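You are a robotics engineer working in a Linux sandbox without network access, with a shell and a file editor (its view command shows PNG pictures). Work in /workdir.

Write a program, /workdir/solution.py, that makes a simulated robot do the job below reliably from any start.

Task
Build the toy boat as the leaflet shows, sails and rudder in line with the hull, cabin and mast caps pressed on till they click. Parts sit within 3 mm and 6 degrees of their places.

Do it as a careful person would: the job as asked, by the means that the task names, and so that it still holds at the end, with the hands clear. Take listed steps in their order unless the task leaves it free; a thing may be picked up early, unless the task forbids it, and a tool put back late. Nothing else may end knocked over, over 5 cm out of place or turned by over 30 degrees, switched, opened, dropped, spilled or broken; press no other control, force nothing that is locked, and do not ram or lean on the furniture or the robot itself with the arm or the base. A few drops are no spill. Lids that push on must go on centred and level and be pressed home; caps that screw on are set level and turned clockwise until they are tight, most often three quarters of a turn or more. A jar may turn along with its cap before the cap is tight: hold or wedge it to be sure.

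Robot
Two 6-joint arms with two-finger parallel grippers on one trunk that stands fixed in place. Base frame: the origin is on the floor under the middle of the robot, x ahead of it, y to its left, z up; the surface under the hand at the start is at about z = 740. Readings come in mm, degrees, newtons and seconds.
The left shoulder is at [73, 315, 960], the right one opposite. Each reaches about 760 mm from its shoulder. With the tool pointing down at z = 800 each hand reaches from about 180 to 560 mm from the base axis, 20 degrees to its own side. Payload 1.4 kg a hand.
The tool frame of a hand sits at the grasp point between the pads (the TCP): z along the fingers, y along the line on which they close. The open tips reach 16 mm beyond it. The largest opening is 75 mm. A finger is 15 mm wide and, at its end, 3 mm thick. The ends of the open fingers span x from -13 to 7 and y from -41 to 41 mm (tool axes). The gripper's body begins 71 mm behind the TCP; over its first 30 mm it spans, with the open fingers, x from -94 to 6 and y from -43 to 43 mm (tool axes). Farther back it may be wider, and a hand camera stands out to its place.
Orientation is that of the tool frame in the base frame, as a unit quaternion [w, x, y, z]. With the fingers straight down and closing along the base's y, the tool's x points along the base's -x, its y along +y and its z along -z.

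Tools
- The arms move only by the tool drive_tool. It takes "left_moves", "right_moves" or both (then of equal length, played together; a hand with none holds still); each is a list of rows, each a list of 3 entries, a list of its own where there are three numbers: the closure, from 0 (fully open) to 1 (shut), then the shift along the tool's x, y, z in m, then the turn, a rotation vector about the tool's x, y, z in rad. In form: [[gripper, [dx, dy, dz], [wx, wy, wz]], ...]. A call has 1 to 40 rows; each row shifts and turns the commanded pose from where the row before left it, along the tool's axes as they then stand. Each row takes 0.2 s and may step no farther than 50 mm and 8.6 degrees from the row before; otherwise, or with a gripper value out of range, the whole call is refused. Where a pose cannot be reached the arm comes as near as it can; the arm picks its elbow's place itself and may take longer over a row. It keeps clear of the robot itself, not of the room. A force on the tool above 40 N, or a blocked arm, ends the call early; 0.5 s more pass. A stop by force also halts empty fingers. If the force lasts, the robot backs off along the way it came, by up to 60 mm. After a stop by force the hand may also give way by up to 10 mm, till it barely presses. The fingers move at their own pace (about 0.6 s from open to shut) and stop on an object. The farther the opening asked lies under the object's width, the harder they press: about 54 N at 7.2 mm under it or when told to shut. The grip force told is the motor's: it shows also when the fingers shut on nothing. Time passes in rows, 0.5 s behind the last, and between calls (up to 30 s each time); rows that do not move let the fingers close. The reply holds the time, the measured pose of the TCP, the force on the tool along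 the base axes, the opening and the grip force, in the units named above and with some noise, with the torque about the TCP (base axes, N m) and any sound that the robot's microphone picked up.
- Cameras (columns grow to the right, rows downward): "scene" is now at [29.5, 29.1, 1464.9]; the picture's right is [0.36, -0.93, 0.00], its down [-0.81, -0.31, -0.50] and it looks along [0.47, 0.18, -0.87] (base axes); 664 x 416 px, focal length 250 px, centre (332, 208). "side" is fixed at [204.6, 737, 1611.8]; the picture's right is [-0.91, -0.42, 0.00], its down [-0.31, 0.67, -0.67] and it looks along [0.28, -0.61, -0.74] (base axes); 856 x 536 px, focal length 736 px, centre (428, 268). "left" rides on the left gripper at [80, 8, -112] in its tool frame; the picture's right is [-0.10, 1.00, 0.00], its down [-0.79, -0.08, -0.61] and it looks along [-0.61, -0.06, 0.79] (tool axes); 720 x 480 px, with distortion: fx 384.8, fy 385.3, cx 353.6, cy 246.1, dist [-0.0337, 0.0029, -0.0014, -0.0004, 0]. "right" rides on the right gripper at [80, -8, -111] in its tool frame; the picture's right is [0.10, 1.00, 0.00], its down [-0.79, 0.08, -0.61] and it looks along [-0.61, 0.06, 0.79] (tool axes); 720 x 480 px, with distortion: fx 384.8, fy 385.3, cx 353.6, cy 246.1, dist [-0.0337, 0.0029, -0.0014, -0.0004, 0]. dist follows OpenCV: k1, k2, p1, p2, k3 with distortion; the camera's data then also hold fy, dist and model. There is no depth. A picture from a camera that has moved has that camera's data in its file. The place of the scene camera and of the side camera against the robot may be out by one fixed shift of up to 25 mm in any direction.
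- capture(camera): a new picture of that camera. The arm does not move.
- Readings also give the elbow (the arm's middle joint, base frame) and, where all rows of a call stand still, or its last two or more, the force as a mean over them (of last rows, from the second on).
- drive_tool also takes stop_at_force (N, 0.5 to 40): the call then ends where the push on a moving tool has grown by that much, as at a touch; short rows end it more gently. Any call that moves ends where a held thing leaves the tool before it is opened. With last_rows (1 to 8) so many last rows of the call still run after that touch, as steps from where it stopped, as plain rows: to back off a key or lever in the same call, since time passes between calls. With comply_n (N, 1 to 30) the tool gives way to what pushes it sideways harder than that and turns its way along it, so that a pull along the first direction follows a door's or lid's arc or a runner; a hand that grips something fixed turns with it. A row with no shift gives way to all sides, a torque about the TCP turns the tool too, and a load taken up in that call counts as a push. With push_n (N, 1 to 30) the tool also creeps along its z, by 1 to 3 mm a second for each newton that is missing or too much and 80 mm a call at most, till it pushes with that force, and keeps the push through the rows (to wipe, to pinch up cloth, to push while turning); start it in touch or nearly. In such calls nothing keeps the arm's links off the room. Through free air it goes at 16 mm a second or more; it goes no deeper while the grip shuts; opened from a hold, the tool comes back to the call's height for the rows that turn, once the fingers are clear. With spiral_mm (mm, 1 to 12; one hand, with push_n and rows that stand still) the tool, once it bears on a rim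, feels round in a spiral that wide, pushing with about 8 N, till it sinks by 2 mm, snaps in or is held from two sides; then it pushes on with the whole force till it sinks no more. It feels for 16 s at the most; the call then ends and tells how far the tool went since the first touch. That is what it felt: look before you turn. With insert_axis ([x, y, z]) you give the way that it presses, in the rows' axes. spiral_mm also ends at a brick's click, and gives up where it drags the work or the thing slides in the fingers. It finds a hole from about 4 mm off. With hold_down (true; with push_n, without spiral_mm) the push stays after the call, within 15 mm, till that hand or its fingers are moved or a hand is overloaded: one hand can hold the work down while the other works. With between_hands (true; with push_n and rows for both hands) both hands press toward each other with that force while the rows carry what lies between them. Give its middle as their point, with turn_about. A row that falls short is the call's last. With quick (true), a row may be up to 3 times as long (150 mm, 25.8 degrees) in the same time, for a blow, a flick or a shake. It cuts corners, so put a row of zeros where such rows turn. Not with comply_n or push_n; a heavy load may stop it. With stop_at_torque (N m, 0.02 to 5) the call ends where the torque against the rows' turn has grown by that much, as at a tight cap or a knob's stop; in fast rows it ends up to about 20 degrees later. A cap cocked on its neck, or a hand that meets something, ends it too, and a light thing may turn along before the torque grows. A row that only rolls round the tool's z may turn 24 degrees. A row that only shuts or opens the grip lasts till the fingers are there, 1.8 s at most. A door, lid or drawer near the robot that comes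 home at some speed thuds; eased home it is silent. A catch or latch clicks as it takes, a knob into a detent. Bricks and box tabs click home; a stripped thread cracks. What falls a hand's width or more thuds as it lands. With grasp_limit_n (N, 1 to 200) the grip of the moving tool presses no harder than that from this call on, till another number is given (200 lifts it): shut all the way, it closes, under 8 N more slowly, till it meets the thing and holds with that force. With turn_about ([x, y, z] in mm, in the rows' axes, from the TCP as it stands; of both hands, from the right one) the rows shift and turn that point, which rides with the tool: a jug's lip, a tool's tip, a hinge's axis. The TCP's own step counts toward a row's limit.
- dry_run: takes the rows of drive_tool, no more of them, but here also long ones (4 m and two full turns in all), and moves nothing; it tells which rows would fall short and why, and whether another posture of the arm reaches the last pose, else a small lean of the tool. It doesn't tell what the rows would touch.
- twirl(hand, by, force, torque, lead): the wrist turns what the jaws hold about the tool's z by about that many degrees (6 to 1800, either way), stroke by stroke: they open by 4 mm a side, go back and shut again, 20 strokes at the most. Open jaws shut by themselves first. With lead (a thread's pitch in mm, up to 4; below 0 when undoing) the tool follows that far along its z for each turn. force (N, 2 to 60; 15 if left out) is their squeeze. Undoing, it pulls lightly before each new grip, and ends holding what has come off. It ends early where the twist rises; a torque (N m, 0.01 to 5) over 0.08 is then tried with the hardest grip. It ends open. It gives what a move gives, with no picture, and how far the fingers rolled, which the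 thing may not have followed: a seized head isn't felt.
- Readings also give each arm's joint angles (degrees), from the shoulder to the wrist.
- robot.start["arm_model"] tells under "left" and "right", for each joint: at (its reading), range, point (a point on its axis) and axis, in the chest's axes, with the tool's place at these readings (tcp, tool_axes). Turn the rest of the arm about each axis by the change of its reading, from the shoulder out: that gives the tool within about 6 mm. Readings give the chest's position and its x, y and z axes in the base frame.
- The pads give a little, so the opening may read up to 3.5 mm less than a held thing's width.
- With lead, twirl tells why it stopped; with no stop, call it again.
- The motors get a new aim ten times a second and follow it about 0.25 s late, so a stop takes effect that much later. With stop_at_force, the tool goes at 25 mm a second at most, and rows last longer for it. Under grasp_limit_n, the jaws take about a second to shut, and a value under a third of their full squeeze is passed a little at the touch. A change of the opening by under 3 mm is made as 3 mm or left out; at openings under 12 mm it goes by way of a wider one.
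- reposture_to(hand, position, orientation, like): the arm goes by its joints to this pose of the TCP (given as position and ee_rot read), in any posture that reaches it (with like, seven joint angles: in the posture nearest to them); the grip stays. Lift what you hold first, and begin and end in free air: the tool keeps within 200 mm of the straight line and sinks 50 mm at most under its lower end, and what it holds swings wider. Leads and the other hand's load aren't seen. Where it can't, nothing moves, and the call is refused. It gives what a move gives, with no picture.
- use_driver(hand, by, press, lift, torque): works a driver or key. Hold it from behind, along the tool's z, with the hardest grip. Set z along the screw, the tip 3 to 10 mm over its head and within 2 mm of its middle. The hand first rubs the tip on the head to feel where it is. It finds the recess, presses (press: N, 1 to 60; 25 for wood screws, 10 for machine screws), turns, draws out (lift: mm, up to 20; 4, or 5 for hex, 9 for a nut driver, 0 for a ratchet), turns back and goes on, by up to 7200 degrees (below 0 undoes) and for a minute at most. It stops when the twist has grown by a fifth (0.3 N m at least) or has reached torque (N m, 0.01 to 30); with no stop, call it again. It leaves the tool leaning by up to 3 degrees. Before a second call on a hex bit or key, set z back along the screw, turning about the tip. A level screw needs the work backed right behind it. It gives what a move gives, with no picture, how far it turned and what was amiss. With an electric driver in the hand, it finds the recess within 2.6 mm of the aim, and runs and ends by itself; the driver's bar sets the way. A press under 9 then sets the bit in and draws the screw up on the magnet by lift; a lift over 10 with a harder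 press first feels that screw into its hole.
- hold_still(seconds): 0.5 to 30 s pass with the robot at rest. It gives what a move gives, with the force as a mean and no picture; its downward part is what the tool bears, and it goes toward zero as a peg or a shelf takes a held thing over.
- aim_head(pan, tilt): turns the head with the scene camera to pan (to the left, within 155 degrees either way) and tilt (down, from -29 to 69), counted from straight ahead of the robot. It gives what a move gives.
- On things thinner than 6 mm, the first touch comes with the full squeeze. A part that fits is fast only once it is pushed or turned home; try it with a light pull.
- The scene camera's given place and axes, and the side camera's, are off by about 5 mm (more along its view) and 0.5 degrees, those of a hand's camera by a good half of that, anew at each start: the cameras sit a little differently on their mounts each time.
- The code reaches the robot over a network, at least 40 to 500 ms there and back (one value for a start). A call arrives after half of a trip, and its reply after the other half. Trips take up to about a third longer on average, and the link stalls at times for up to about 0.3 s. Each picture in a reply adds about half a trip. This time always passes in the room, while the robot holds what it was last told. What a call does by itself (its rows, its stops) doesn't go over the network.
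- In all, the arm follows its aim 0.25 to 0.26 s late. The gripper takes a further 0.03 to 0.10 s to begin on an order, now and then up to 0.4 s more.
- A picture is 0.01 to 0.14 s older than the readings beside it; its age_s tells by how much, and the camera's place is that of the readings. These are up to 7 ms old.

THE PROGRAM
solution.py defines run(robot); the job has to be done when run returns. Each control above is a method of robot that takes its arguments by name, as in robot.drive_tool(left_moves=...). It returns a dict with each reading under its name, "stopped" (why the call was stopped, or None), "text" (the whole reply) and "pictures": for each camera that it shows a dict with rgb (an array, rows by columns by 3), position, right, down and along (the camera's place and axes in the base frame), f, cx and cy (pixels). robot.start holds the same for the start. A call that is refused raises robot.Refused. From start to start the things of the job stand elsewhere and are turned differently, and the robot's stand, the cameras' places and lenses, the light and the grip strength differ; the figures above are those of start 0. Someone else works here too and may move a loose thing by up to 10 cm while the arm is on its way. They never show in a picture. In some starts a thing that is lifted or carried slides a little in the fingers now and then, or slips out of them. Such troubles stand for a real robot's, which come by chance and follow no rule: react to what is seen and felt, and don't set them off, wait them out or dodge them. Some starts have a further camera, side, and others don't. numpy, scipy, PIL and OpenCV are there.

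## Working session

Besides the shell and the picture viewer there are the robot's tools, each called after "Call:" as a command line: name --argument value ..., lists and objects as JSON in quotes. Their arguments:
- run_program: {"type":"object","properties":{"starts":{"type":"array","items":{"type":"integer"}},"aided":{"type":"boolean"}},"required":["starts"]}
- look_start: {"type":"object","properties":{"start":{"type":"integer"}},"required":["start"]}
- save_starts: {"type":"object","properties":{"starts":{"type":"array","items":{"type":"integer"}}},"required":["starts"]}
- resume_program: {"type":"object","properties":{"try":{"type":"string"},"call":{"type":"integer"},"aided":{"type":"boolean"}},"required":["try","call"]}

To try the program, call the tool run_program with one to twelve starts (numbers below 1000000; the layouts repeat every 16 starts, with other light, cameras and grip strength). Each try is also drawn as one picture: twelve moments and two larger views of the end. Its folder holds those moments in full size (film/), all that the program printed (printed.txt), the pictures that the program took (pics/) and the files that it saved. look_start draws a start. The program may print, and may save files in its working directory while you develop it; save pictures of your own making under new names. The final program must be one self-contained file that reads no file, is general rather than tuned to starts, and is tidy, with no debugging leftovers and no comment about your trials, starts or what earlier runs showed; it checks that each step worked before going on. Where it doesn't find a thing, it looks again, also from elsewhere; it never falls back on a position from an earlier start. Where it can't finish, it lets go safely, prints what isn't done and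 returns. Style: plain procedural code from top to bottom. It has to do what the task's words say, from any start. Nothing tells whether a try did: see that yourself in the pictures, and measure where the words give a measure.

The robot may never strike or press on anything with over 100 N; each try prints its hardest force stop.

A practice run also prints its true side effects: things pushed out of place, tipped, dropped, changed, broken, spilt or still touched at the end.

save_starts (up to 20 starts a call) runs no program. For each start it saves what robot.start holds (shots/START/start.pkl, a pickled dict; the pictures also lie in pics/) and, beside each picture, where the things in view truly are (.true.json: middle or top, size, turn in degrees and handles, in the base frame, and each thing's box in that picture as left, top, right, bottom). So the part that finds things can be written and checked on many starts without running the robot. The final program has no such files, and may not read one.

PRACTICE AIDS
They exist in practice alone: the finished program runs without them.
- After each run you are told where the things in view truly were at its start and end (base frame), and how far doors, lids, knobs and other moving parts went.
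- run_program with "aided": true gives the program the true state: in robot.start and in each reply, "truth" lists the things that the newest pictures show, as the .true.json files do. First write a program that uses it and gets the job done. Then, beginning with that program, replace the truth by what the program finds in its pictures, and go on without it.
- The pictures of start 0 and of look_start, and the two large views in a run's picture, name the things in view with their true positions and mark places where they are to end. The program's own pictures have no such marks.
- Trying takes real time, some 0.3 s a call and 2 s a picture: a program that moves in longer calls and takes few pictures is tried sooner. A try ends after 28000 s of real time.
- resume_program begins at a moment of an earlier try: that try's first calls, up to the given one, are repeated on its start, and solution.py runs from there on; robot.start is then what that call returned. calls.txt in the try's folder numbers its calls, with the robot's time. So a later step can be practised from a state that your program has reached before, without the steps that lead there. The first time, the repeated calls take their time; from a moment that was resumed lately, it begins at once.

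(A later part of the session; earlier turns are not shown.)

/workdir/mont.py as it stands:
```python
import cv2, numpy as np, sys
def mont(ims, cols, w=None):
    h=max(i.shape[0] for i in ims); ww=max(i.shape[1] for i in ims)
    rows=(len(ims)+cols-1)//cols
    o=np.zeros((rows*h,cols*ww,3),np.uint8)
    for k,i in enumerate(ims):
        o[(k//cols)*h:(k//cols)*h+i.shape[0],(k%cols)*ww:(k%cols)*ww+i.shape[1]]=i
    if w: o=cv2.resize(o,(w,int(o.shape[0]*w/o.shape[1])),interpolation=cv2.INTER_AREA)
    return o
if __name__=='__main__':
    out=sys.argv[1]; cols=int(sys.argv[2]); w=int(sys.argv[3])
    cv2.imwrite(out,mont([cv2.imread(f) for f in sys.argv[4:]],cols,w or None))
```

```bash
cd /workdir && cat src/g_hand.py src/h_job.py
```

```text
# ---------------------------------------------------------------- picking and placing

NIP = pose((0, 0, -12))
AROUND = np.arange(-180, 180, 15)


def hold(nip, width, headings=(0,), swings=AROUND, spare=9.0, cost=0.0):
    """A way to hold a thing: the fingertips close on the point nip, on one of the headings in the thing's axes.

    The hand may come turned by one of the swings; closing, it turns the thing along.
    """
    return Bag(nip=np.array(nip, float), width=width, headings=headings, swings=np.array(swings), spare=spare, cost=cost)


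def strain(arm, tools, lift, opening, bodies):
    """How awkward it is to take the tool straight down to each of these poses; infinite where it can't be done."""
    q = joints_for(arm, raised(tools.reshape(-1, 1, 4, 4), np.array([0, 0.4, 1]) * lift))
    room = leeway(q).min(1)
    cost = np.where(room > 0, 6 / (np.abs(room) + 3), np.inf)
    able = np.flatnonzero(room > 0)
    for k in np.array_split(able, 1 + len(able) // 60) if len(able) and bodies else ():
        gap = arm_gaps(arm, q[k].reshape(-1, 6), opening, bodies).reshape(len(k), 3, -1).min(1)
        cost[k] += np.where(gap.min(1) > 0.8, (15 / (gap[:, :-1] ** 2 + 1)).sum(1), np.inf)
    return cost.reshape(tools.shape[:-2])


def takes(cell, arm, thing, way, careful=True):
    """The grips of a way to hold a thing; for each, the best pose to pick it with and what that costs."""
    options = grid(way.headings, (-10, 0, 10, 20, 28, 36, 44, 52, 60))
    grips = aimed(way.nip, options[:, 0], options[:, 1]) @ NIP
    swung = pose(way.nip, rot(np.multiply.outer(way.swings, UP))) @ pose(-way.nip)
    tools = world(thing) @ swung @ grips[:, None]
    cost = strain(arm, tools, thing.lift, min(way.width + 2 * way.spare, WIDE), obstacles(cell) if careful else None)
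    cost = cost + (way.swings / 35) ** 2 * bool(thing.period) + way.cost + ((options[:, 1:] - 20) / 30) ** 2
    best = cost.argmin(1), np.arange(len(cost))
    return grips, tools[best[::-1]], cost[best[::-1]]


def plan_move(cell, thing, seats, costs, lift):
    """The best arm and grip to take a thing to one of the seats, each with its cost; None if there is none."""
    best, bodies = None, [b for b in obstacles(cell) if b not in family(cell, thing)]
    for arm, way in ((a, w) for a in cell.arms for w in thing.holds):
        grips, tools, taking = takes(cell, arm, thing, way)
        able = np.flatnonzero(np.isfinite(taking))
        if len(able):
            total = taking[able, None] + costs + strain(arm, seats @ grips[able, None], lift, way.width + 12, bodies)
            i, j = np.unravel_index(total.argmin(), total.shape)
            if total[i, j] < (best.cost if best else np.inf):
                best = Bag(arm=arm, way=way, grip=grips[able[i]], tool=inv(world(thing)) @ tools[able[i]],
                           seat=seats[j], cost=total[i, j])
    return best


def root_of(thing):
    return lineage(thing)[-1]


def pick(cell, thing, plan):
    """Take a thing and lift it clear."""
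    arm, way = plan.arm, plan.way
    base = family(cell, root_of(thing))
    travel(cell, other(cell, arm), PARKED)
    arm.closure = 1 - min(way.width + 2 * way.spare, WIDE) / WIDE
    travel(cell, arm, joints_for(arm, raised(world(thing) @ plan.tool, thing.lift)))
    stir(root_of(thing), (3, 3, 0), (0, 0, 2))
    for height in (22, 0):
        lines = look(cell, [arm], base)
        reach(cell, arm, raised(world(thing) @ plan.tool, 22))
    slide(cell, arm, raised(world(thing) @ plan.tool, 7))
    reply = slide(cell, arm, world(thing) @ plan.tool, pace=4, stop_at_force=10)
    note("at grip", thing.name, untwist(inv(world(thing) @ plan.tool) @ world(arm.tool)))
    set_opening(cell, arm, 0, grasp_limit_n=thing.squeeze)
    note("gripped", arm.opening, way.width)
    if not way.width - 4 < arm.opening < way.width + 2.5:
        raise Trouble(f"the fingers missed the {thing.name}")
    nip = apply(inv(world(arm.tool)) @ world(thing), way.nip) * (1, 0, 1)
    thing.parent, thing.T = arm.tool, inv(plan.grip)
    thing.T[:3, 3] += nip - apply(thing.T, way.nip)
    loosen(thing, (1.5, 1.5, 1.5), (2, 2, 2 * bool(thing.period)), way.nip)
    arm.held, arm.width = thing, way.width
    top = raised(world(arm.tool), thing.lift)
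    reply = slide(cell, arm, top, pace=8)
    note("lifted", arm.force, arm.opening)
    reach(cell, arm, top, 5)


def let_go(cell, arm, parent, clear):
    """Open the fingers and draw the hand straight up. The thing that it held now sits on the parent."""
    thing, arm.held = arm.held, None
    thing.parent, thing.T = parent, (inv(world(parent)) if parent else pose()) @ world(thing)
    set_opening(cell, arm, arm.width + 12)
    reach(cell, arm, raised(world(arm.tool), clear), 5)


def shift(cell, thing, plan):
    """Take a thing to another place on the table."""
    arm = plan.arm
    pick(cell, thing, plan)
    lines = look(cell, [arm], [thing])
    note("in hand", untwist(plan.grip @ thing.T))
    travel(cell, arm, joints_for(arm, raised(plan.seat, thing.lift) @ inv(thing.T)))
    lines = look(cell, [arm], [thing])
    note("in hand", untwist(plan.grip @ thing.T))
    reach(cell, arm, raised(plan.seat, 10) @ inv(thing.T))
    slide(cell, arm, raised(plan.seat, -4) @ inv(thing.T), pace=4, stop_at_force=9)
    note("down", world(thing)[:3, 3], tilt_of(world(thing)))
    let_go(cell, arm, None, 45)
    on_table(thing, placed(*thing.T[:2, 3], TABLE, yaw_of(thing.T)), 3, 3)
    look(cell, [arm], [thing])


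def misfit(thing, seat):
    """How far a thing's leading end lies beside the axis of its seat, how high the thing is over it, and its turn."""
    T = inv(world(seat)) @ world(thing)
    return Bag(aside=np.linalg.norm(apply(T, (0, 0, -thing.lead))[:2]), height=T[2, 3], tilt=tilt_of(T),
               turn=abs(wrap(yaw_of(T), thing.period)) if thing.period else 0.0)


def insert(cell, thing, step):
    """Take a part to its seat and put it in."""
    plan = plan_step(cell, thing, step)
    note("plan", thing.name, plan.arm.name, plan.cost, rotvec(plan.grip @ pose(R=DOWN)), yaw_of(plan.seat), plan.way.width)
    arm, helper = plan.arm, other(cell, plan.arm)
    seat = frame(inv(world(step.seat.parent)) @ plan.seat, step.seat.parent)
    pick(cell, thing, plan)

    def over(height):
        return world(seat) @ pose(height * UP) @ inv(thing.T)

    look(cell, [arm], [thing])
    note("in hand", untwist(plan.grip @ thing.T))
    travel(cell, arm, joints_for(arm, over(step.mouth + 24)))
    heading = yaw_of(world(arm.tool) @ pose(R=DOWN))
    arms = [arm] + [helper] * go_look(cell, helper, apply(world(seat), (0, 0, step.mouth - thing.lead + 8)), across=heading)
    bodies = [thing] + family(cell, cell.hull)
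    stir(cell.hull, (2, 2, 0), (0, 0, 1))
    for attempt in range(4):
        for height in (12, 7, 4, 3.5, 3.5, 3.5, 3.5, 3.5):
            stir(thing, 0.2, (0.2, 0.2, 0.2 * bool(thing.period)))
            look(cell, arms, bodies)
            off = misfit(thing, seat)
            note("off", off.aside, off.height - step.mouth, off.tilt, off.turn, (inv(world(seat)) @ world(thing))[:2, 3], doubt(thing, seat))
            if off.aside < step.slack and off.height < step.mouth + 6 and off.tilt < 1 and off.turn < 2:
                break
            slide(cell, arm, over(step.mouth + min(height, max(off.height - step.mouth - 3, 3.5))))
        slide(cell, arm, over(step.depth - 1.5), pace=3, stop_at_force=7)
        off = misfit(thing, seat)
        note("pushed", off.aside, off.height, off.tilt, arm.force)
        if off.height < step.mouth - 2.5:
            break
        look(cell, arms, bodies)
        off = misfit(thing, seat)
        note("blocked", off.aside, off.height, off.tilt, arm.force)
        reach(cell, arm, over(step.mouth + 8))
        stir(thing, 1, (2, 2, bool(thing.period)))
        stir(cell.hull, (1, 1, 0), (0, 0, 0.5))
    if step.click:
        for force in (12, 20, 28):
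            reply = drive(cell, {arm: still(arm, 6)}, push_n=force, insert_axis=(world(arm.tool)[:3, :3].T @ -UP).tolist())
            note("pressed", force, misfit(thing, seat).height, arm.force)
            if "click" in reply["text"]:
                break
        slide(cell, arm, raised(world(arm.tool), max(arm.force[2], 0) / 4))
    let_go(cell, arm, seat.parent, step.clear)
    thing.T = seat.T.copy()
    loosen(thing, (1, 1, 3), (1.5, 1.5, 5 * bool(thing.period)))
    look(cell, arms, bodies)
    off = misfit(thing, seat)
    note("result", thing.name, off.aside, off.height, off.tilt, off.turn)


def plan_step(cell, thing, step):
    turns = np.array(step.turns, float)
    costs = (wrap(turns, thing.period) / 25) ** 2 if thing.period else 0 * turns
    seats = world(step.seat) @ pose(R=rot(np.multiply.outer(turns, UP)))
    plan = plan_move(cell, thing, raised(seats, step.depth), costs, step.mouth + 24 - step.depth)
    if plan:
        plan.seat = raised(plan.seat, -step.depth)
    return plan
# ---------------------------------------------------------------- the job


def make_cell(robot):
    """The robot and the things of the job, none of them found yet."""
    cell = Bag(robot=robot, arms=[make_arm(robot, "left", 1), make_arm(robot, "right", -1)], things=[])
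    cell.room = frame(pose(), None, ROOM, "room")
    cell.head = Bag(balance=130.0, eye=loosen(frame(pose(), loosen(frame(pose()), 12, 0)), 3, 0.4))

    def thing(name, shape, period, holds, parent=None, T=pose(), lift=50, lead=0, squeeze=40):
        t = loosen(frame(T, parent, shape, name), (0.5, 0.5, 0.3), (0.7, 0.7, 4 * bool(period)))
        t.known, t.period, t.holds, t.lift, t.lead, t.squeeze = False, period, holds, lift, lead, squeeze
        cell.things.append(t)
        return t

    cell.hull = thing("hull", HULL, 360, [hold((AFT_X, 0, 53), 20, AROUND, [0])], squeeze=200)
    cell.block = thing("rigging block", BLOCK, 360, [])
    cell.ballast = thing("ballast", BALLAST, 0, [hold((0, 0, 25), 23.6)])
    cell.cabin = thing("cabin", CABIN, 180, [hold((0, 0, 11), 43, (0, 180), (-12, 0, 12), 14),
                                             hold((0, 0, 11), 51.4, (90, 270), (-12, 0, 12), 12, 0.5)], squeeze=200)
    cell.ring = thing("life ring", RING, 0, [hold((0, 0, 8.8), 41.6)])
    cell.caps = [thing("mast cap", CAP, 0, [hold((0, 0, 10), 18)], squeeze=200) for _ in range(2)]
    cell.masts = [thing("mast", MAST, 0, [hold((0, 0, 105), 9.7)], cell.block, placed(x, -47.5, 12)) for x in (15, -45)]
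    cell.sails = [thing(paint + " sail", sail_shape(paint), 360, [hold((0, 0, 94), 16.2, np.add.outer((0, 180), span(28, 14)).ravel(), [0], 7)],
                        cell.block, twist((19.7, y, BLOCK_TOP, 0, -1.3, 0)), 55) for paint, y in (("red", 52.6), ("white", 2.7))]
    cell.rudder = thing("rudder", RUDDER, 360, [hold((-3, 0, 9.5), 11.2, (0, 180), span(12, 12), 10),
                                                hold((-3, 0, 9.5), 11.2, (0, 180), (-36, -24, 24, 36), 24)],
                        cell.block, placed(68.3, 52.6, BLOCK_TOP, 180), lead=18)
    return cell


def leaflet(cell):
    """The steps: each part with its seat, the height over it at which it enters and that at which it is let go."""

    def step(part, base, x, z, mouth, depth=0.0, turns=AROUND, slack=0.7, click=False, clear=50):
        return Bag(part=part, seat=frame(placed(x, 0, z), base), mouth=mouth, depth=depth, turns=turns, slack=slack,
                   click=click, clear=clear)

    hull = cell.hull
    steps = [step(cell.ballast, hull, WELL_X, 7, 33, 19), step(cell.cabin, hull, WELL_X, DECK, 4, turns=(0, 180), click=True),
             step(cell.rudder, hull, RUDDER_X, DECK, 18, turns=span(24, 12)), step(cell.ring, hull, BOLLARD_X, DECK, 18, 1)]
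    steps += [step(mast, hull, x, DECK, 26, clear=65) for mast, x in zip(cell.masts, (FORE_X, AFT_X))]
    steps += [step(sail, mast, 0, 26, 124, turns=span(90, 15), slack=1.2) for sail, mast in zip(cell.sails, cell.masts)]
    return steps + [step(cap, mast, 0, 139.2, 11, click=True) for cap, mast in zip(cell.caps, cell.masts)]


def berths(cell):
    """Poses on the table where both arms can work on the hull, the best first, each with the parts in its way."""
    left, right = cell.arms
    options = np.vstack([np.r_[cell.hull.T[:2, 3], yaw_of(cell.hull.T)],
                         grid(range(310, 500, 20), range(-80, 200, 20), range(-180, 180, 15))])
    T = pose(np.c_[options[:, :2], np.full(len(options), TABLE)], rot(options[:, 2:] * UP))
    points = apply(T, [(x, 0, 0) for x in (FORE_X, AFT_X, BOLLARD_X)])
    to_left, to_right = (np.linalg.norm(points - arm.stand[:3, 3] * (1, 1, 0) - TABLE * UP, axis=-1) for arm in cell.arms)
    cost = ((np.maximum(to_left[:, :2] - 400, 0) / 45) ** 2 + (np.maximum(330 - to_left[:, :2], 0) / 40) ** 2).sum(1)
    cost += ((np.maximum(to_right - 470, 0) / 80) ** 2).sum(1)
    cost += (wrap(options[:, 2] + 70) / 60) ** 2 + np.r_[0, 1.5 + (wrap(options[1:, 2] - options[0, 2]) / 130) ** 2]
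    rim = apply(T, np.vstack([HULL[0].v[:16], grid(range(-180, 130, 20), (-35, 0, 35), [DECK])]) - (0, 0, 30))
    loose = [t for t in cell.things if t.parent is None and t not in (cell.hull, cell.block)]
    gap = gaps(rim, 0, [cell.block] + loose)
    cost += np.where((rim[..., 0].min(1) > 225) & (gap[:, 0] > 45), 0, np.inf) + (gap[:, 0] < 54)
    cost += (2.5 * (gap[:, 1:-1] < 30) + 0.7 * (gap[:, 1:-1] < 54)).sum(1)
    order = np.argsort(cost)[:400]
    rudder = np.full(len(order), 30.0)
    for arm, way in ((a, w) for a in cell.arms for w in cell.rudder.holds):
        grips, _, taking = takes(cell, arm, cell.rudder, way)
        for grip, price in zip(grips[np.isfinite(taking)], taking[np.isfinite(taking)]):
            rudder = np.minimum(rudder, price + strain(arm, T[order] @ placed(RUDDER_X, 0, DECK) @ grip, 45, 0, None))
    return [Bag(T=T[i], stay=i == 0, cost=c, in_way=[t for t, g in zip(loose, gap[i, 1:]) if g < 30])
            for c, i in sorted(zip(cost[order] + rudder, order))]


def free_spots(cell, thing, keep_off):
    """Upright poses on the table, clear of all things and of these further bodies, with a cost for each."""
    options = grid(range(290, 520, 35), range(-520, 520, 35), AROUND[::3] if thing.period else [0])
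    T = pose(np.c_[options[:, :2], np.full(len(options), TABLE)], rot(options[:, 2:] * UP))
    bodies = [b for b in obstacles(cell) if b is not thing] + keep_off
    gap = gaps(apply(T, grid([-25, 25], [-25, 25], [15])), 0, bodies)[:, :-1].min(1)
    cost = np.min([np.abs(np.linalg.norm(T[:, :2, 3] - arm.stand[:2, 3], axis=1) - 380) for arm in cell.arms], 0) / 60
    cost += np.linalg.norm(T[:, :2, 3] - world(thing)[:2, 3], axis=1) / 150
    order = [i for i in np.argsort(cost) if gap[i] > 50][:24]
    T, cost = T[order], cost[order]
    if thing.period:
        return T, cost
    return (T[:6, None] @ pose(R=rot(np.multiply.outer(AROUND[::2], UP)))).reshape(-1, 4, 4), np.repeat(cost[:6], 12)


def moor(cell):
    """Bring the hull to where both arms can work on it."""
    berth = berths(cell)[0]
    note("berth", berth.T[:2, 3], yaw_of(berth.T), berth.cost, berth.stay, [t.name for t in berth.in_way])
    if berth.stay:
        return
    for part in berth.in_way:
        shift(cell, part, plan_move(cell, part, *free_spots(cell, part, [frame(berth.T, None, HULL)]), part.lift))
    shift(cell, cell.hull, plan_move(cell, cell.hull, berth.T[None], 0, cell.hull.lift))
```

```bash
cd /workdir && cat src/x_log.py src/x_run.py dev.py show.py t_plan.py
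```

```text
import pickle, time, os, sys
np.set_printoptions(precision=1,suppress=True,linewidth=200)
LOG=open('log.txt','w'); T0=time.time(); COUNT=[0,0]; CELL=[None]
def P(*a): print(f'[{COUNT[1]} {time.time()-T0:.0f}]',*a,file=LOG,flush=True)
def draw(v,lines,s=1):
    im=np.ascontiguousarray(np.clip(v.rgb[:,:,::-1]*125,0,255).astype(np.uint8))
    im=cv2.resize(im,None,fx=2,fy=2,interpolation=cv2.INTER_CUBIC)
    for o in lines:
        if o.view is not v: continue
        for k,q in enumerate(project(v,apply(world(o.body),o.point))):
            good=abs(o.miss[k])<1.2 and o.sure[k]>.12
            cv2.circle(im,tuple(np.round(((q+.5)*2-.5)*16).astype(int)),20,(0,255,0) if good else (255,0,255),-1,cv2.LINE_AA,4)
    return im[::-1,::-1] if v.rgb.shape[1]==720 else im
def note(kind,*a):
    if kind=='look':
        views,lines,bodies=a; COUNT[0]+=1; txt=[]
        for i,v in enumerate(views):
            cv2.imwrite(f'v{COUNT[0]:03d}_{i}.jpg',draw(v,lines))
            mine=[o for o in lines if o.view is v]
            txt.append(' '.join('%s %d/%.2f'%(b.name.replace(' ','_'),*support(mine,[b])) for b in bodies if any(o.body is b for o in mine)))
        P(f'look v{COUNT[0]:03d}',' || '.join(txt))
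    elif kind=='seek':
        t,score,good,share,v,lines=a
        if share>.5: P('seek',t.name,'%.2f %d %.2f'%(score,good,share),t.T[:3,3],round(yaw_of(t.T)))
    elif kind=='travel':
        arm,goal,way,reply=a
        if reply['stopped'] or np.abs(goal-arm.q).max()>2.5: P('travel',arm.name,len(way),goal,arm.q-goal,reply['stopped'])
    else: P(kind,*[np.round(x,1) if isinstance(x,(float,np.floating)) else x for x in a])
class Spy:
    def __init__(s,robot): s.robot=robot; s.start=robot.start; s.Refused=robot.Refused; s.truth={}
    def __getattr__(s,name):
        f=getattr(s.robot,name)
        def call(**k):
            r=f(**k); COUNT[1]+=1
            for t in r.get('truth',[]): s.truth[t['name']]=t
            extra=[l for l in r.get('text','').split('\n') if not l.startswith(('left_','right_','left joints','right joints','chest','head','time_s','stops so far')) and l.strip()]
            if extra and name!='capture': P('  says',' / '.join(extra)[:330])
            return r
        return call
def save_state(cell,tag):
    robot=cell.robot; cell.robot=None
    pickle.dump((plain(cell),),open(f'state_{COUNT[1]:04d}_{tag}.pkl','wb')); cell.robot=robot; P('== state',tag)
def plain(cell):
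    seen={}; out=[]
    def enc(x):
        if isinstance(x,Bag):
            if id(x) not in seen:
                seen[id(x)]=len(out); d={}; out.append(d); d.update({k:enc(v) for k,v in x.__dict__.items()})
            return ('@bag',seen[id(x)])
        if isinstance(x,list): return [enc(v) for v in x]
        if isinstance(x,tuple): return tuple(enc(v) for v in x)
        return x
    return enc([cell,BELIEF]),out,COUNT[1]
def load_state(path,robot):
    root,out,n=pickle.load(open(path,'rb'))[0]; bags=[Bag() for _ in out]
    def dec(x):
        if isinstance(x,tuple) and len(x)==2 and isinstance(x[0],str) and x[0]=='@bag': return bags[x[1]]
        if isinstance(x,list): return [dec(v) for v in x]
        if isinstance(x,tuple): return tuple(dec(v) for v in x)
        return x
    for b,d in zip(bags,out): b.__dict__.update({k:dec(v) for k,v in d.items()})
    cell,belief=dec(root); BELIEF.__dict__.update(belief.__dict__); cell.robot=robot; COUNT[1]=n
    return cell
def report(cell):
    for t in cell.things: T=world(t); P('  ',t.name,t.known,T[:3,3],round(yaw_of(T),1),round(tilt_of(T),1),doubt(t))
    for a in cell.arms: P('  ',a.name,untwist(inv(a.stand)@a.base.T),np.array([rotvec(f.T)@x for f,x in zip(a.slacks,a.axes)]),untwist(inv(a.mount)@a.eye.T),doubt(a.tool,cell.hull))
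def run(robot):
    robot=Spy(robot)
    cell=load_state(RESUME,robot) if RESUME else make_cell(robot)
    CELL[0]=cell
    if not RESUME:
        cell.steps=leaflet(cell); cell.stage=0
    try:
        if cell.stage==0: survey(cell); cell.stage=1; save_state(cell,'survey')
        if cell.stage==1: moor(cell); cell.stage=2; save_state(cell,'moor')
        while cell.stage-2<min(len(cell.steps),UPTO):
            st=leaflet(cell)[cell.stage-2]; insert(cell,st.part,st); cell.stage+=1; save_state(cell,st.part.name.split()[-1])
    finally: report(cell)
import sys,pickle,glob,json,time
for f in sorted(glob.glob('/workdir/src/[a-h]_*.py')): exec(compile(open(f).read(),f,'exec'))
from mont import mont
np.set_printoptions(precision=2,suppress=True,linewidth=170)
def draw(v,lines,s=2,box=None,flip=False):
    im=cv2.resize(np.clip(v.rgb[:,:,::-1]*125,0,255).astype(np.uint8),None,fx=s,fy=s,interpolation=cv2.INTER_CUBIC); allp=[]
    for o in lines:
        if o.view is not v: continue
        px=project(v,apply(world(o.body),o.point)); allp.append(px)
        for k,q in enumerate(px):
            good=hasattr(o,'miss') and abs(o.miss[k])<1.2 and o.sure[k]>.12
            cv2.circle(im,tuple(np.round(((q+.5)*s-.5)*16).astype(int)),16,(0,255,0) if good else (255,0,255),-1,cv2.LINE_AA,4)
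    if box is None and allp:
        a=np.vstack(allp); box=np.r_[np.maximum(a.min(0)-15,0),a.max(0)+15].astype(int)
    if box is not None: im=im[int(box[1]*s):int(box[3]*s),int(box[0]*s):int(box[2]*s)]
    return im[::-1,::-1].copy() if flip else im
def tile(ims,cols,w,h):
    o=[]
    for i in ims:
        k=min(w/i.shape[1],h/i.shape[0]); o.append(cv2.resize(i,None,fx=k,fy=k,interpolation=cv2.INTER_AREA if k<1 else cv2.INTER_LINEAR))
    return mont(o,cols)
NAMES={'boat hull':'hull','rigging block':'rigging block','ballast weight':'ballast','life ring':'life ring','boat cabin':'cabin','mast cap':'mast cap'}
def things(s):
    seen={}
    for f in glob.glob(f'/workdir/shots/{s}/pics/*.true.json'):
        for t in json.load(open(f))['things']: seen[(t['name'],tuple(t['centre']))]=t
    return list(seen.values())
def fresh(): BELIEF.frames=[]; BELIEF.cover=np.zeros((0,0))
def shot(s):
    fresh(); d=pickle.load(open(f'/workdir/shots/{s}/start.pkl','rb'))
    return make_cell(Bag(start=d,capture=lambda camera:d))
def true_cell(s):
    cell=shot(s); todo=list(cell.things)
    for t in things(s):
        m=[x for x in todo if x.name==NAMES.get(t['name'])]
        if m: on_table(m[0],placed(*t['centre'][:2],740,t['yaw']),1,1); todo.remove(m[0])
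    for t in cell.things: t.known=True
    return cell
def note(*a): pass
import sys,cv2,numpy as np
# show.py run cols name[:x0,y0,x1,y1] ...
from mont import mont
import glob
d=sorted(glob.glob('/workdir/runs/'+sys.argv[1]+'*'))[-1]; cols=int(sys.argv[2]); ims=[]
W=1560//cols
for a in sys.argv[3:]:
    n,*b=a.split(':'); im=cv2.imread(f'{d}/{n}.jpg') if n[0]=='v' else cv2.imread(glob.glob(f'{d}/{n}*')[0])
    if b: x0,y0,x1,y1=map(int,b[0].split(',')); im=im[y0:y1,x0:x1]
    k=min(W/im.shape[1],W*.75/im.shape[0]); im=cv2.resize(im,None,fx=k,fy=k,interpolation=cv2.INTER_AREA if k<1 else cv2.INTER_CUBIC)
    cv2.putText(im,n,(5,18),0,.6,(0,255,255),2); ims.append(im)
cv2.imwrite('/workdir/view/a.png',mont(ims,cols))
from dev import *
def desc(p):
    if p is None: return 'NONE'
    z=p.grip[:3,2]; return f"{p.arm.name[0].upper()}{np.degrees(np.arccos(-z[2])):.0f}/{p.cost:.1f}"
def simulate(cell):
    t0=time.time(); out=[]
    for a in cell.arms: set_reading(a,chain(a,PARKED,False)[-1])
    b=berths(cell)[0]; out.append(f"{b.T[:2,3].round()} {yaw_of(b.T):.0f} c{b.cost:.1f} {'stay' if b.stay else ''}")
    if not b.stay:
        for t in b.in_way:
            p=plan_move(cell,t,*free_spots(cell,t,[frame(b.T,None,HULL)]),t.lift); out.append('away '+t.name+' '+desc(p))
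            if p: t.T=p.seat
        p=plan_move(cell,cell.hull,b.T[None],0,50); out.append('hull '+desc(p))
        if p:
            a=p.arm; h=cell.hull; set_reading(a,raised(h.T@p.tool,50)); h.parent,h.T,a.held,a.opening=a.tool,inv(p.grip),h,20
            w=find_way(cell,a,joints_for(a,raised(b.T,50)@p.grip)); out.append('NOWAY' if w is None else f"way{len(w)} z{(chain(a,stations(a,w))[:,-1]@h.T)[:,2,3].max()-740:.0f}")
            h.parent,a.held=None,None; set_reading(a,chain(a,PARKED,False)[-1])
        cell.hull.T=b.T
    for st in leaflet(cell):
        p=plan_step(cell,st.part,st); out.append(st.part.name.split()[-1][:4]+' '+desc(p)+(f"t{yaw_of(inv(world(st.seat))@p.seat):.0f}" if p and st.part.period==360 else ''))
        st.part.parent,st.part.T=st.seat.parent,st.seat.T
    return f'{time.time()-t0:.0f}s '+' | '.join(out)
if __name__=='__main__':
    for s in map(int,sys.argv[1:]): print(s,simulate(true_cell(s)),flush=True)
```

```bash
cd /workdir && ls runs/ runs/008_start13 | head -60 && grep -v 'look v' runs/008_start13/log.txt | sed -n '/state cabin/,/state rudder/p' | cut -c1-220 | head -80
```

```text
runs/:
002_start1
004_start1
005_start0
006_start0
006_start8
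007_start1
007_start7
008_start13

runs/008_start13:
calls.txt
film
film.png
log.txt
pics
printed.txt
solution.py
state_0018_survey.pkl
state_0040_moor.pkl
state_0082_ballast.pkl
state_0141_cabin.pkl
state_0205_rudder.pkl
state_0270_ring.pkl
v001_0.jpg
v002_0.jpg
v003_0.jpg
v004_0.jpg
v005_0.jpg
v006_0.jpg
v007_0.jpg
v008_0.jpg
v009_0.jpg
v010_0.jpg
v011_0.jpg
v012_0.jpg
v013_0.jpg
v014_0.jpg
v015_0.jpg
v016_0.jpg
v017_0.jpg
v018_0.jpg
v019_0.jpg
v020_0.jpg
v021_0.jpg
v021_1.jpg
v022_0.jpg
v022_1.jpg
v023_0.jpg
v023_1.jpg
v024_0.jpg
v024_1.jpg
v025_0.jpg
v025_1.jpg
v026_0.jpg
v026_1.jpg
v027_0.jpg
v027_1.jpg
v028_0.jpg
v028_1.jpg
[141 209] == state cabin
[141 210] plan rudder left 2.8 [  0.   0. 180.] -105.1 11.2
[151 221] at grip rudder [ 0.7  0.1  1.2  0.2  0.1 -0.1]
[152 222] gripped 11.2 11.2
[153 224] lifted [ 0.3  0.9 -2. ] 11.2
[154 225] in hand [-1.7 -0.2  1.9 -0.6 -0.3 -0. ]
[158 237] off 1.9 26.1 0.8 0.4 [-1.4  1.6] [0.3 0.3 0.3 0.5 0.4 0.2]
[161 241] off 1.5 13.2 0.4 0.0 [1.3 0.5] [0.3 0.3 0.3 0.4 0.3 0.2]
[164 244] off 0.8 7.9 0.2 0.2 [ 0.7 -0.3] [0.2 0.3 0.3 0.4 0.3 0.2]
[167 247] off 1.0 4.1 0.2 0.2 [0.7 0.7] [0.2 0.2 0.3 0.4 0.3 0.2]
[170 251] off 0.5 2.9 0.2 0.3 [-0.  -0.5] [0.2 0.2 0.3 0.4 0.3 0.2]
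[171 252]   says stopped in row 2 (left hand): the force on the tool changed by as much as was asked; the commanded pose now lies on the row's line, as far along as the tool got
[171 252] pushed 1.9 20.3 0.1 [0.9 0.1 0.8]
[173 255] blocked 0.5 20.6 0.2 [0.9 0.1 0.8]
[176 258] off 0.6 6.5 0.3 0.2 [-0.6  0.2] [0.3 0.3 0.3 0.7 0.4 0.3]
[179 262] off 0.5 4.7 0.2 0.2 [-0.4  0.2] [0.2 0.3 0.3 0.5 0.3 0.2]
[180 263]   says stopped in row 3 (left hand): the force on the tool changed by as much as was asked; the commanded pose now lies on the row's line, as far along as the tool got
[180 263] pushed 1.8 20.1 0.1 [-0.6  0.7  1.3]
[182 265] blocked 0.6 20.5 0.2 [-0.6  0.7  1.3]
[185 268] off 0.3 7.4 0.4 0.1 [-0.   0.2] [0.3 0.3 0.3 0.7 0.4 0.3]
[188 271] off 0.6 4.6 0.2 0.1 [-0.1 -0.5] [0.2 0.3 0.3 0.5 0.3 0.2]
[189 272]   says stopped in row 3 (left hand): the force on the tool changed by as much as was asked; the commanded pose now lies on the row's line, as far along as the tool got
[189 272] pushed 1.3 19.9 0.2 [ 0.4 -0.3  0.8]
[191 274] blocked 0.3 20.4 0.2 [ 0.4 -0.3  0.8]
[194 277] off 0.5 6.3 0.4 0.2 [-0.2 -0.3] [0.3 0.3 0.3 0.7 0.4 0.3]
[197 280] off 0.3 4.2 0.3 0.2 [-0.  -0.4] [0.2 0.3 0.3 0.5 0.3 0.2]
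[198 281]   says stopped in row 3 (left hand): the force on the tool changed by as much as was asked; the commanded pose now lies on the row's line, as far along as the tool got
[198 281] pushed 1.5 20.0 0.6 [ 1.1  0.4 -1. ]
[200 283] blocked 0.6 20.4 0.6 [ 1.1  0.4 -1. ]
[205 287] result rudder 0.6 1.8 1.7 1.4
[205 287] == state rudder
```

```bash
cd /workdir && cat shots/13/pics/*scene*.true.json | python -c "
import json,sys
d=json.load(sys.stdin)
for k,v in d.items():
    if k!='things': print(k,v)
for t in d['things']: print(t)
"; ls runs/008_start13/film runs/008_start13/*.png runs/008_start13/*.txt runs/008_start13/*.json 2>/dev/null
```

```text
time_s 0.0
{'name': 'boat hull', 'centre': [475.0, 119.0, 773.0], 'size': [300.0, 92.0, 66.0], 'yaw': 168.0, 'tilt': 0, 'foot_top_z': [740.0, 806.0], 'box': [341, 207, 409, 284]}
{'name': 'ballast weight', 'centre': [626.0, 240.0, 756.0], 'size': [24.0, 24.0, 33.0], 'yaw': 0.0, 'tilt': 0, 'foot_top_z': [740.0, 773.0]}
{'name': 'life ring', 'centre': [599.0, -144.0, 747.0], 'size': [41.0, 41.0, 15.0], 'yaw': -84.0, 'tilt': 0, 'foot_top_z': [740.0, 755.0], 'box': [464, 245, 480, 258]}
{'name': 'rudder', 'centre': [500.0, 359.0, 769.0], 'size': [76.0, 12.0, 50.0], 'yaw': 101.0, 'tilt': 2, 'foot_top_z': [743.0, 796.0], 'box': [308, 211, 317, 219]}
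{'name': 'mast', 'centre': [379.0, 455.0, 827.0], 'size': [10.0, 10.0, 150.0], 'yaw': -79.0, 'tilt': 0, 'foot_top_z': [752.0, 902.0], 'box': [247, 199, 259, 228]}
{'name': 'white sail', 'centre': [433.0, 443.0, 831.0], 'size': [99.0, 16.0, 108.0], 'yaw': -79.0, 'tilt': 1, 'foot_top_z': [776.0, 886.0], 'box': [256, 191, 286, 220]}
{'name': 'mast', 'centre': [391.0, 396.0, 827.0], 'size': [10.0, 10.0, 150.0], 'yaw': -79.0, 'tilt': 0, 'foot_top_z': [752.0, 902.0], 'box': [267, 204, 274, 216]}
{'name': 'red sail', 'centre': [482.0, 453.0, 831.0], 'size': [99.0, 16.0, 108.0], 'yaw': -79.0, 'tilt': 1, 'foot_top_z': [776.0, 886.0], 'box': [265, 179, 289, 198]}
{'name': 'boat cabin', 'centre': [499.0, -115.0, 751.0], 'size': [52.0, 44.0, 22.0], 'yaw': 64.0, 'tilt': 0, 'foot_top_z': [740.0, 762.0], 'box': [442, 262, 469, 288]}
{'name': 'mast cap', 'centre': [443.0, -8.0, 750.0], 'size': [18.0, 18.0, 20.0], 'yaw': 156.0, 'tilt': 0, 'foot_top_z': [740.0, 760.0], 'box': [408, 272, 415, 281]}
{'name': 'mast cap', 'centre': [591.0, -42.0, 750.0], 'size': [18.0, 18.0, 20.0], 'yaw': -24.0, 'tilt': 0, 'foot_top_z': [740.0, 760.0], 'box': [433, 236, 440, 244]}
{'name': 'rigging block', 'centre': [435.0, 420.0, 777.0], 'size': [156.0, 145.0, 74.0], 'yaw': -79.0, 'tilt': 0, 'foot_top_z': [740.0, 814.0], 'box': [244, 207, 309, 249]}
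runs/008_start13/calls.txt
runs/008_start13/film.png
runs/008_start13/log.txt
runs/008_start13/printed.txt

runs/008_start13/film:
00_0s.png
01_21s.png
02_44s.png
03_64s.png
04_81s.png
05_104s.png
06_131s.png
07_170s.png
08_199s.png
09_240s.png
10_303s.png
11_343s.png
```

```bash
cd /workdir && ls runs/008_start13 | tail -50 | tr '\n' ' '; grep 'look v' runs/008_start13/log.txt | sed -n '46,66p' | cut -c1-200; python show.py 008 2 v055_0 v055_1 v066_0 v066_1
```

```text
v058_1.jpg v059_0.jpg v059_1.jpg v060_0.jpg v060_1.jpg v061_0.jpg v061_1.jpg v062_0.jpg v062_1.jpg v063_0.jpg v063_1.jpg v064_0.jpg v064_1.jpg v065_0.jpg v066_0.jpg v067_0.jpg v068_0.jpg v068_1.jpg v069_0.jpg v069_1.jpg v070_0.jpg v070_1.jpg v071_0.jpg v071_1.jpg v072_0.jpg v072_1.jpg v073_0.jpg v073_1.jpg v074_0.jpg v074_1.jpg v075_0.jpg v075_1.jpg v076_0.jpg v076_1.jpg v077_0.jpg v077_1.jpg v078_0.jpg v078_1.jpg v079_0.jpg v079_1.jpg v080_0.jpg v080_1.jpg v081_0.jpg v081_1.jpg v082_0.jpg v082_1.jpg v083_0.jpg v083_1.jpg v084_0.jpg v084_1.jpg [144 216] look v046 rigging_block 197/0.99 mast 76/1.00 red_sail 53/0.64 white_sail 57/0.35 rudder 56/0.79
[148 219] look v047 rigging_block 162/0.99 mast 13/1.00 red_sail 99/0.61 white_sail 88/0.48 rudder 35/0.95
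[154 225] look v048 rudder 43/0.78
[158 237] look v049 rudder 68/0.82 hull 193/0.99 || rudder 79/0.87 hull 426/0.96 cabin 151/0.89
[161 241] look v050 rudder 67/0.82 hull 207/0.99 || rudder 73/0.84 hull 422/0.95 cabin 154/0.90
[164 244] look v051 rudder 69/0.85 hull 203/0.98 || rudder 66/0.85 hull 418/0.95 cabin 153/0.89
[167 247] look v052 rudder 72/0.87 hull 208/0.99 || rudder 68/0.87 hull 419/0.95 cabin 154/0.90
[170 251] look v053 rudder 67/0.81 hull 208/0.98 || rudder 61/0.81 hull 413/0.94 cabin 149/0.87
[173 255] look v054 rudder 69/0.84 hull 211/0.99 || rudder 64/0.85 hull 418/0.95 cabin 152/0.89
[176 258] look v055 rudder 67/0.83 hull 206/0.98 || rudder 67/0.84 hull 423/0.96 cabin 149/0.87
[179 262] look v056 rudder 67/0.83 hull 206/0.98 || rudder 67/0.85 hull 419/0.95 cabin 156/0.92
[182 265] look v057 rudder 68/0.82 hull 211/0.99 || rudder 65/0.88 hull 421/0.96 cabin 154/0.90
[185 268] look v058 rudder 70/0.86 hull 206/0.99 || rudder 64/0.82 hull 418/0.95 cabin 152/0.89
[188 271] look v059 rudder 67/0.83 hull 209/1.00 || rudder 63/0.81 hull 424/0.96 cabin 154/0.90
[191 274] look v060 rudder 70/0.85 hull 211/0.99 || rudder 64/0.86 hull 419/0.95 cabin 154/0.90
[194 277] look v061 rudder 67/0.83 hull 208/0.99 || rudder 64/0.83 hull 419/0.95 cabin 153/0.90
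[197 280] look v062 rudder 68/0.83 hull 206/0.98 || rudder 63/0.81 hull 422/0.95 cabin 155/0.91
[200 283] look v063 rudder 70/0.85 hull 208/0.98 || rudder 64/0.85 hull 416/0.94 cabin 155/0.91
[205 287] look v064 rudder 47/0.49 hull 163/0.98 || rudder 13/0.24 hull 401/0.95 cabin 156/0.92
[208 292] look v065 life_ring 90/0.98
[210 294] look v066 life_ring 92/0.97[ WARN:0@0.054] global loadsave.cpp:275 findDecoder imread_('/workdir/runs/008_start13/v066_1.jpg'): can't open/read file: check file path/integrity
Traceback (most recent call last):
  File "/workdir/show.py", line 10, in <module>
    k=min(W/im.shape[1],W*.75/im.shape[0]); im=cv2.resize(im,None,fx=k,fy=k,interpolation=cv2.INTER_AREA if k<1 else cv2.INTER_CUBIC)
            ^^^^^^^^
AttributeError: 'NoneType' object has no attribute 'shape'
```

View /workdir/view/a.png

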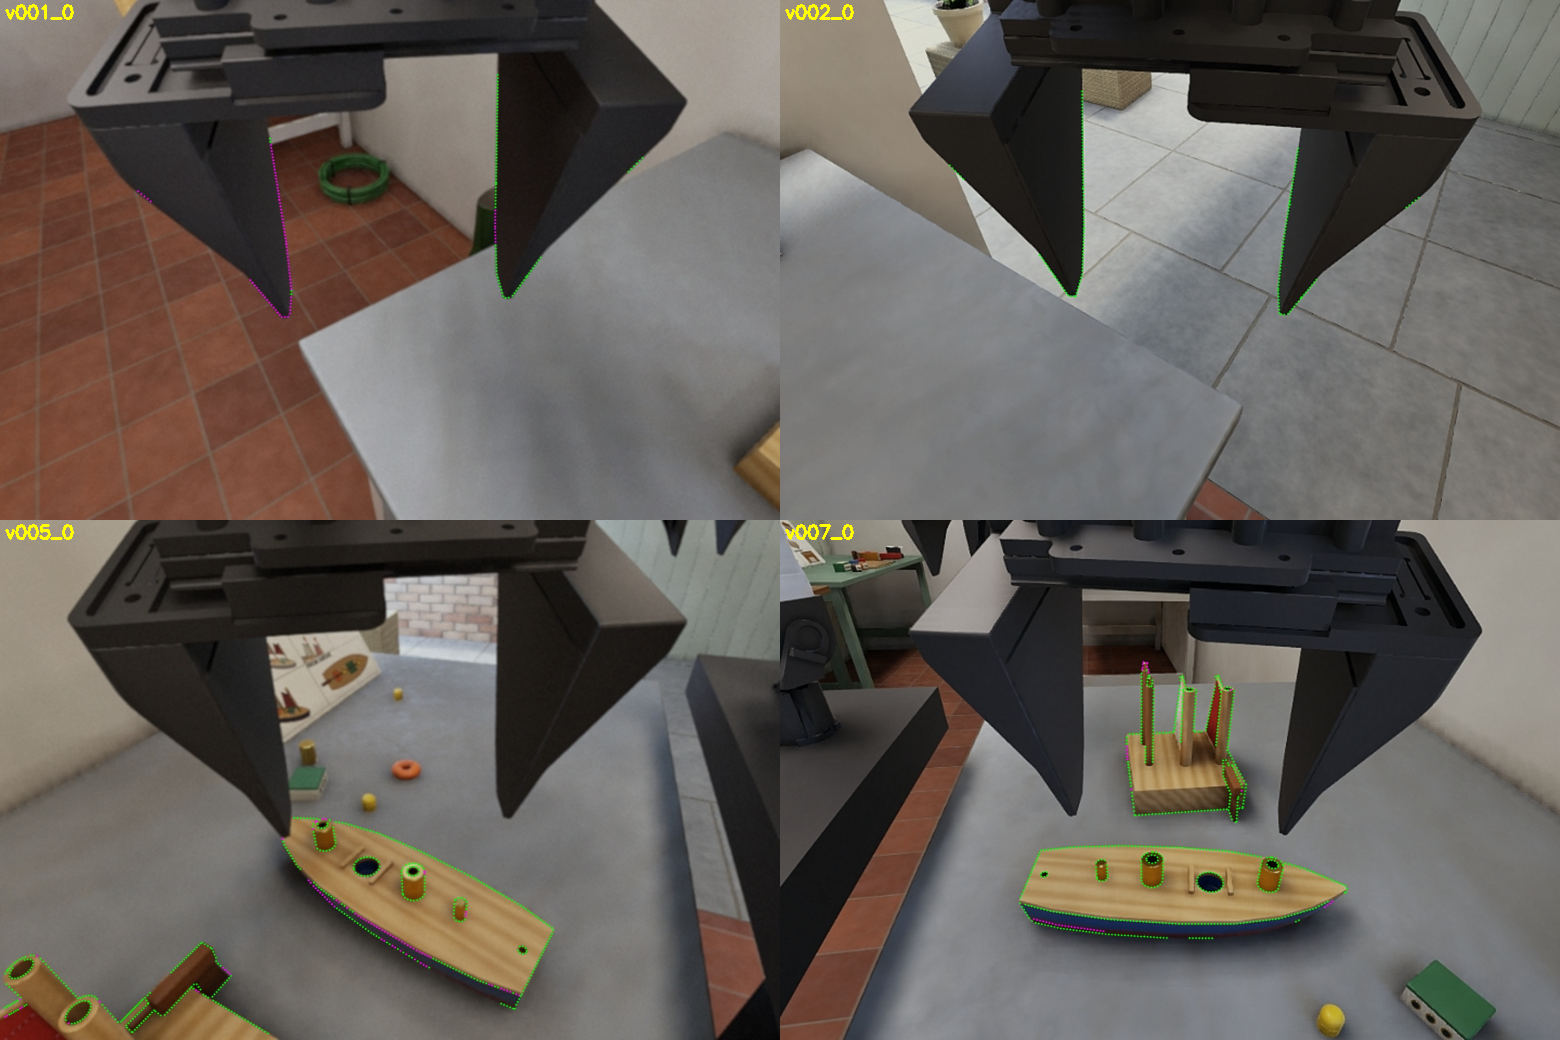

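```bash
cd /workdir && python show.py 008 2 v054_0 v054_1 v064_0 v064_1
```

```text
(no output)
```

View /workdir/view/a.png

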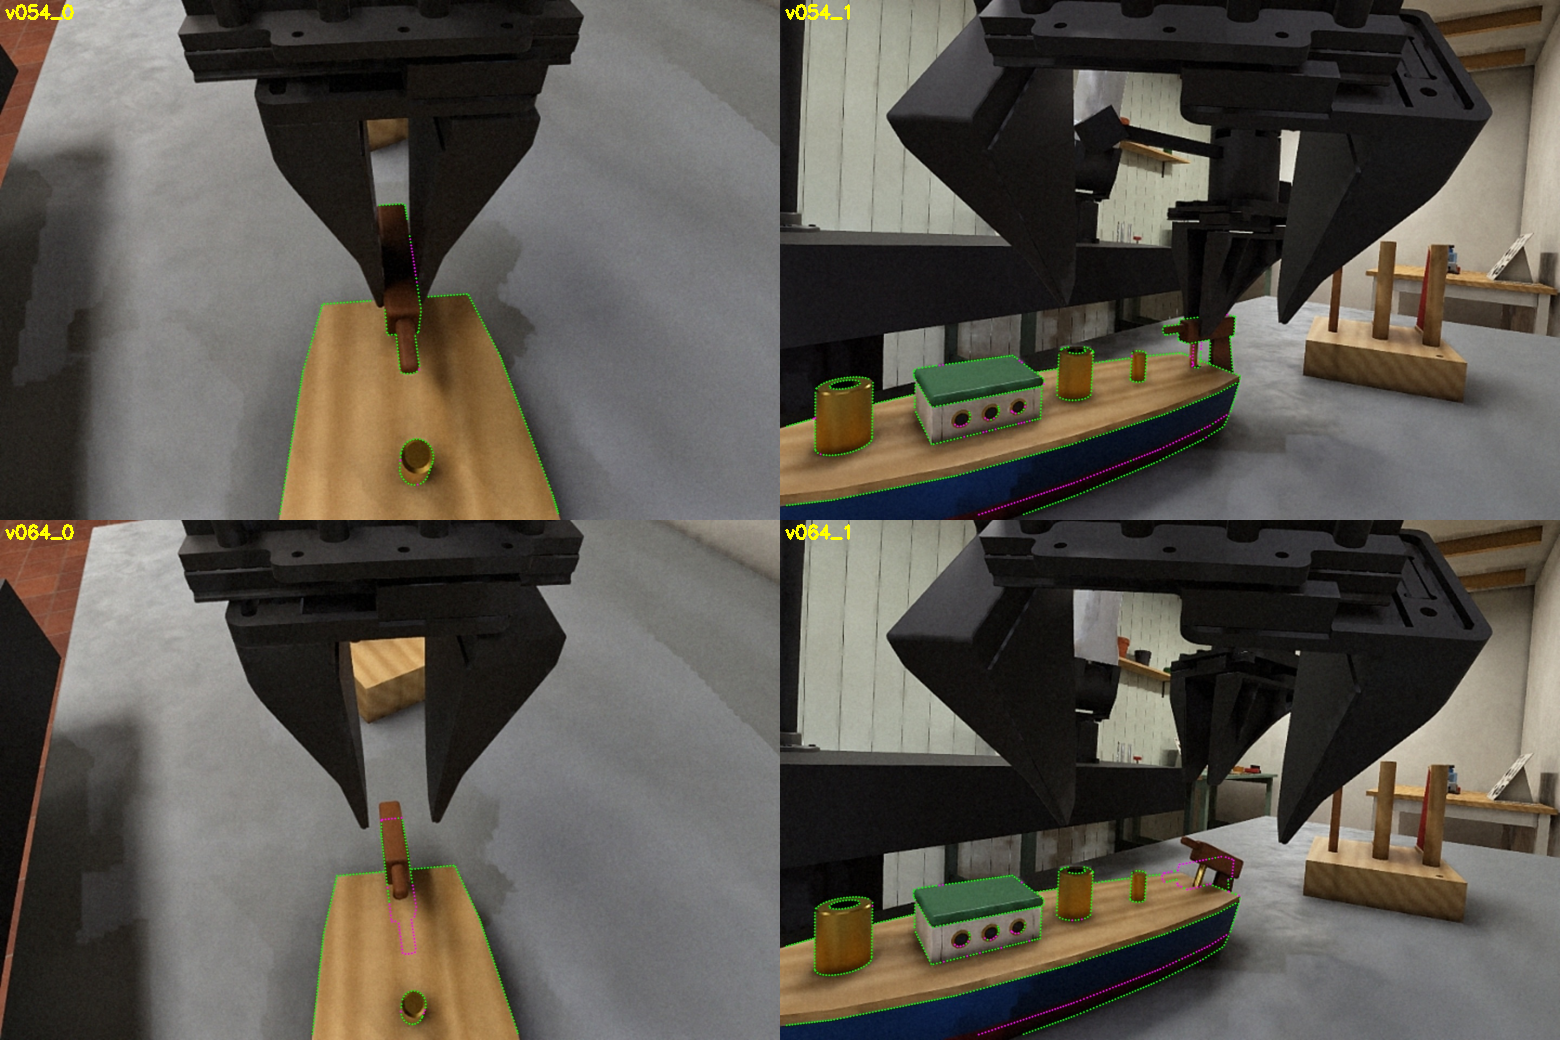

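```bash
cd /workdir && python show.py 008 2 v054_1:660,540,900,720 v064_1:660,540,900,720 v049_1:660,500,900,720 v053_1:660,540,900,720
```

```text
(no output)
```

View /workdir/view/a.png

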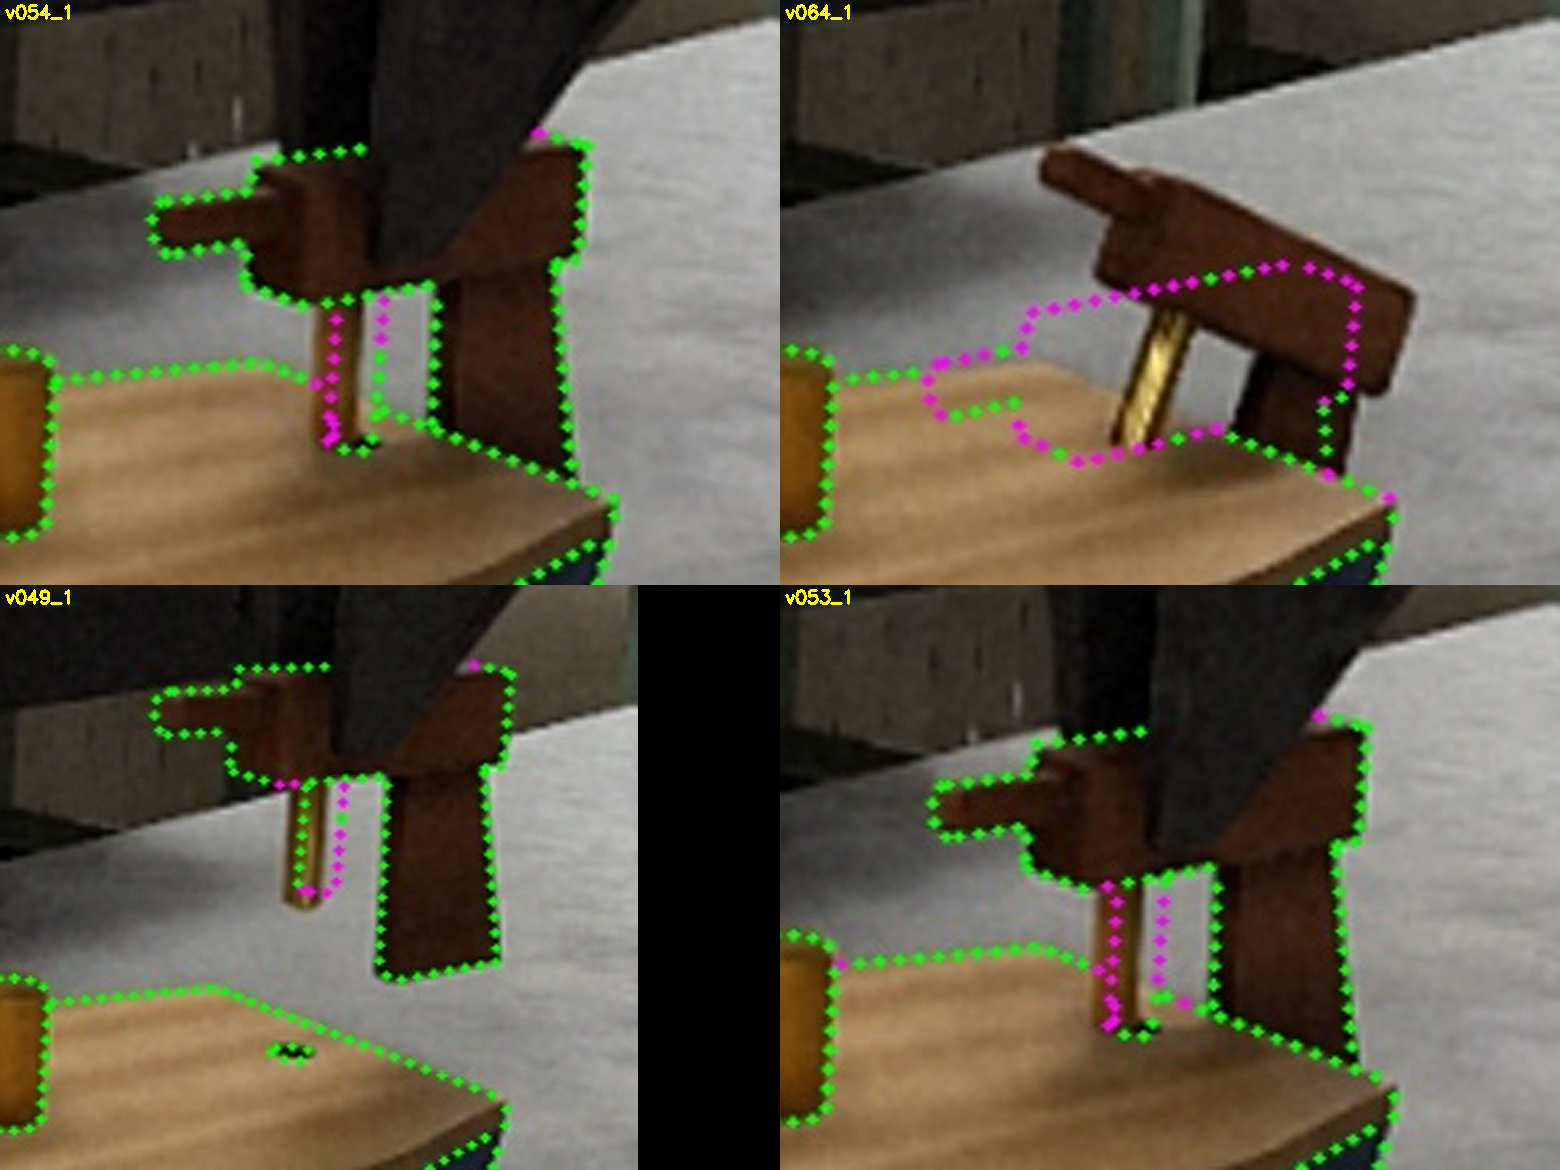

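```bash
cd /workdir && python show.py 008 2 v046_0 v047_0 v048_0 v004_0
```

```text
(no output)
```

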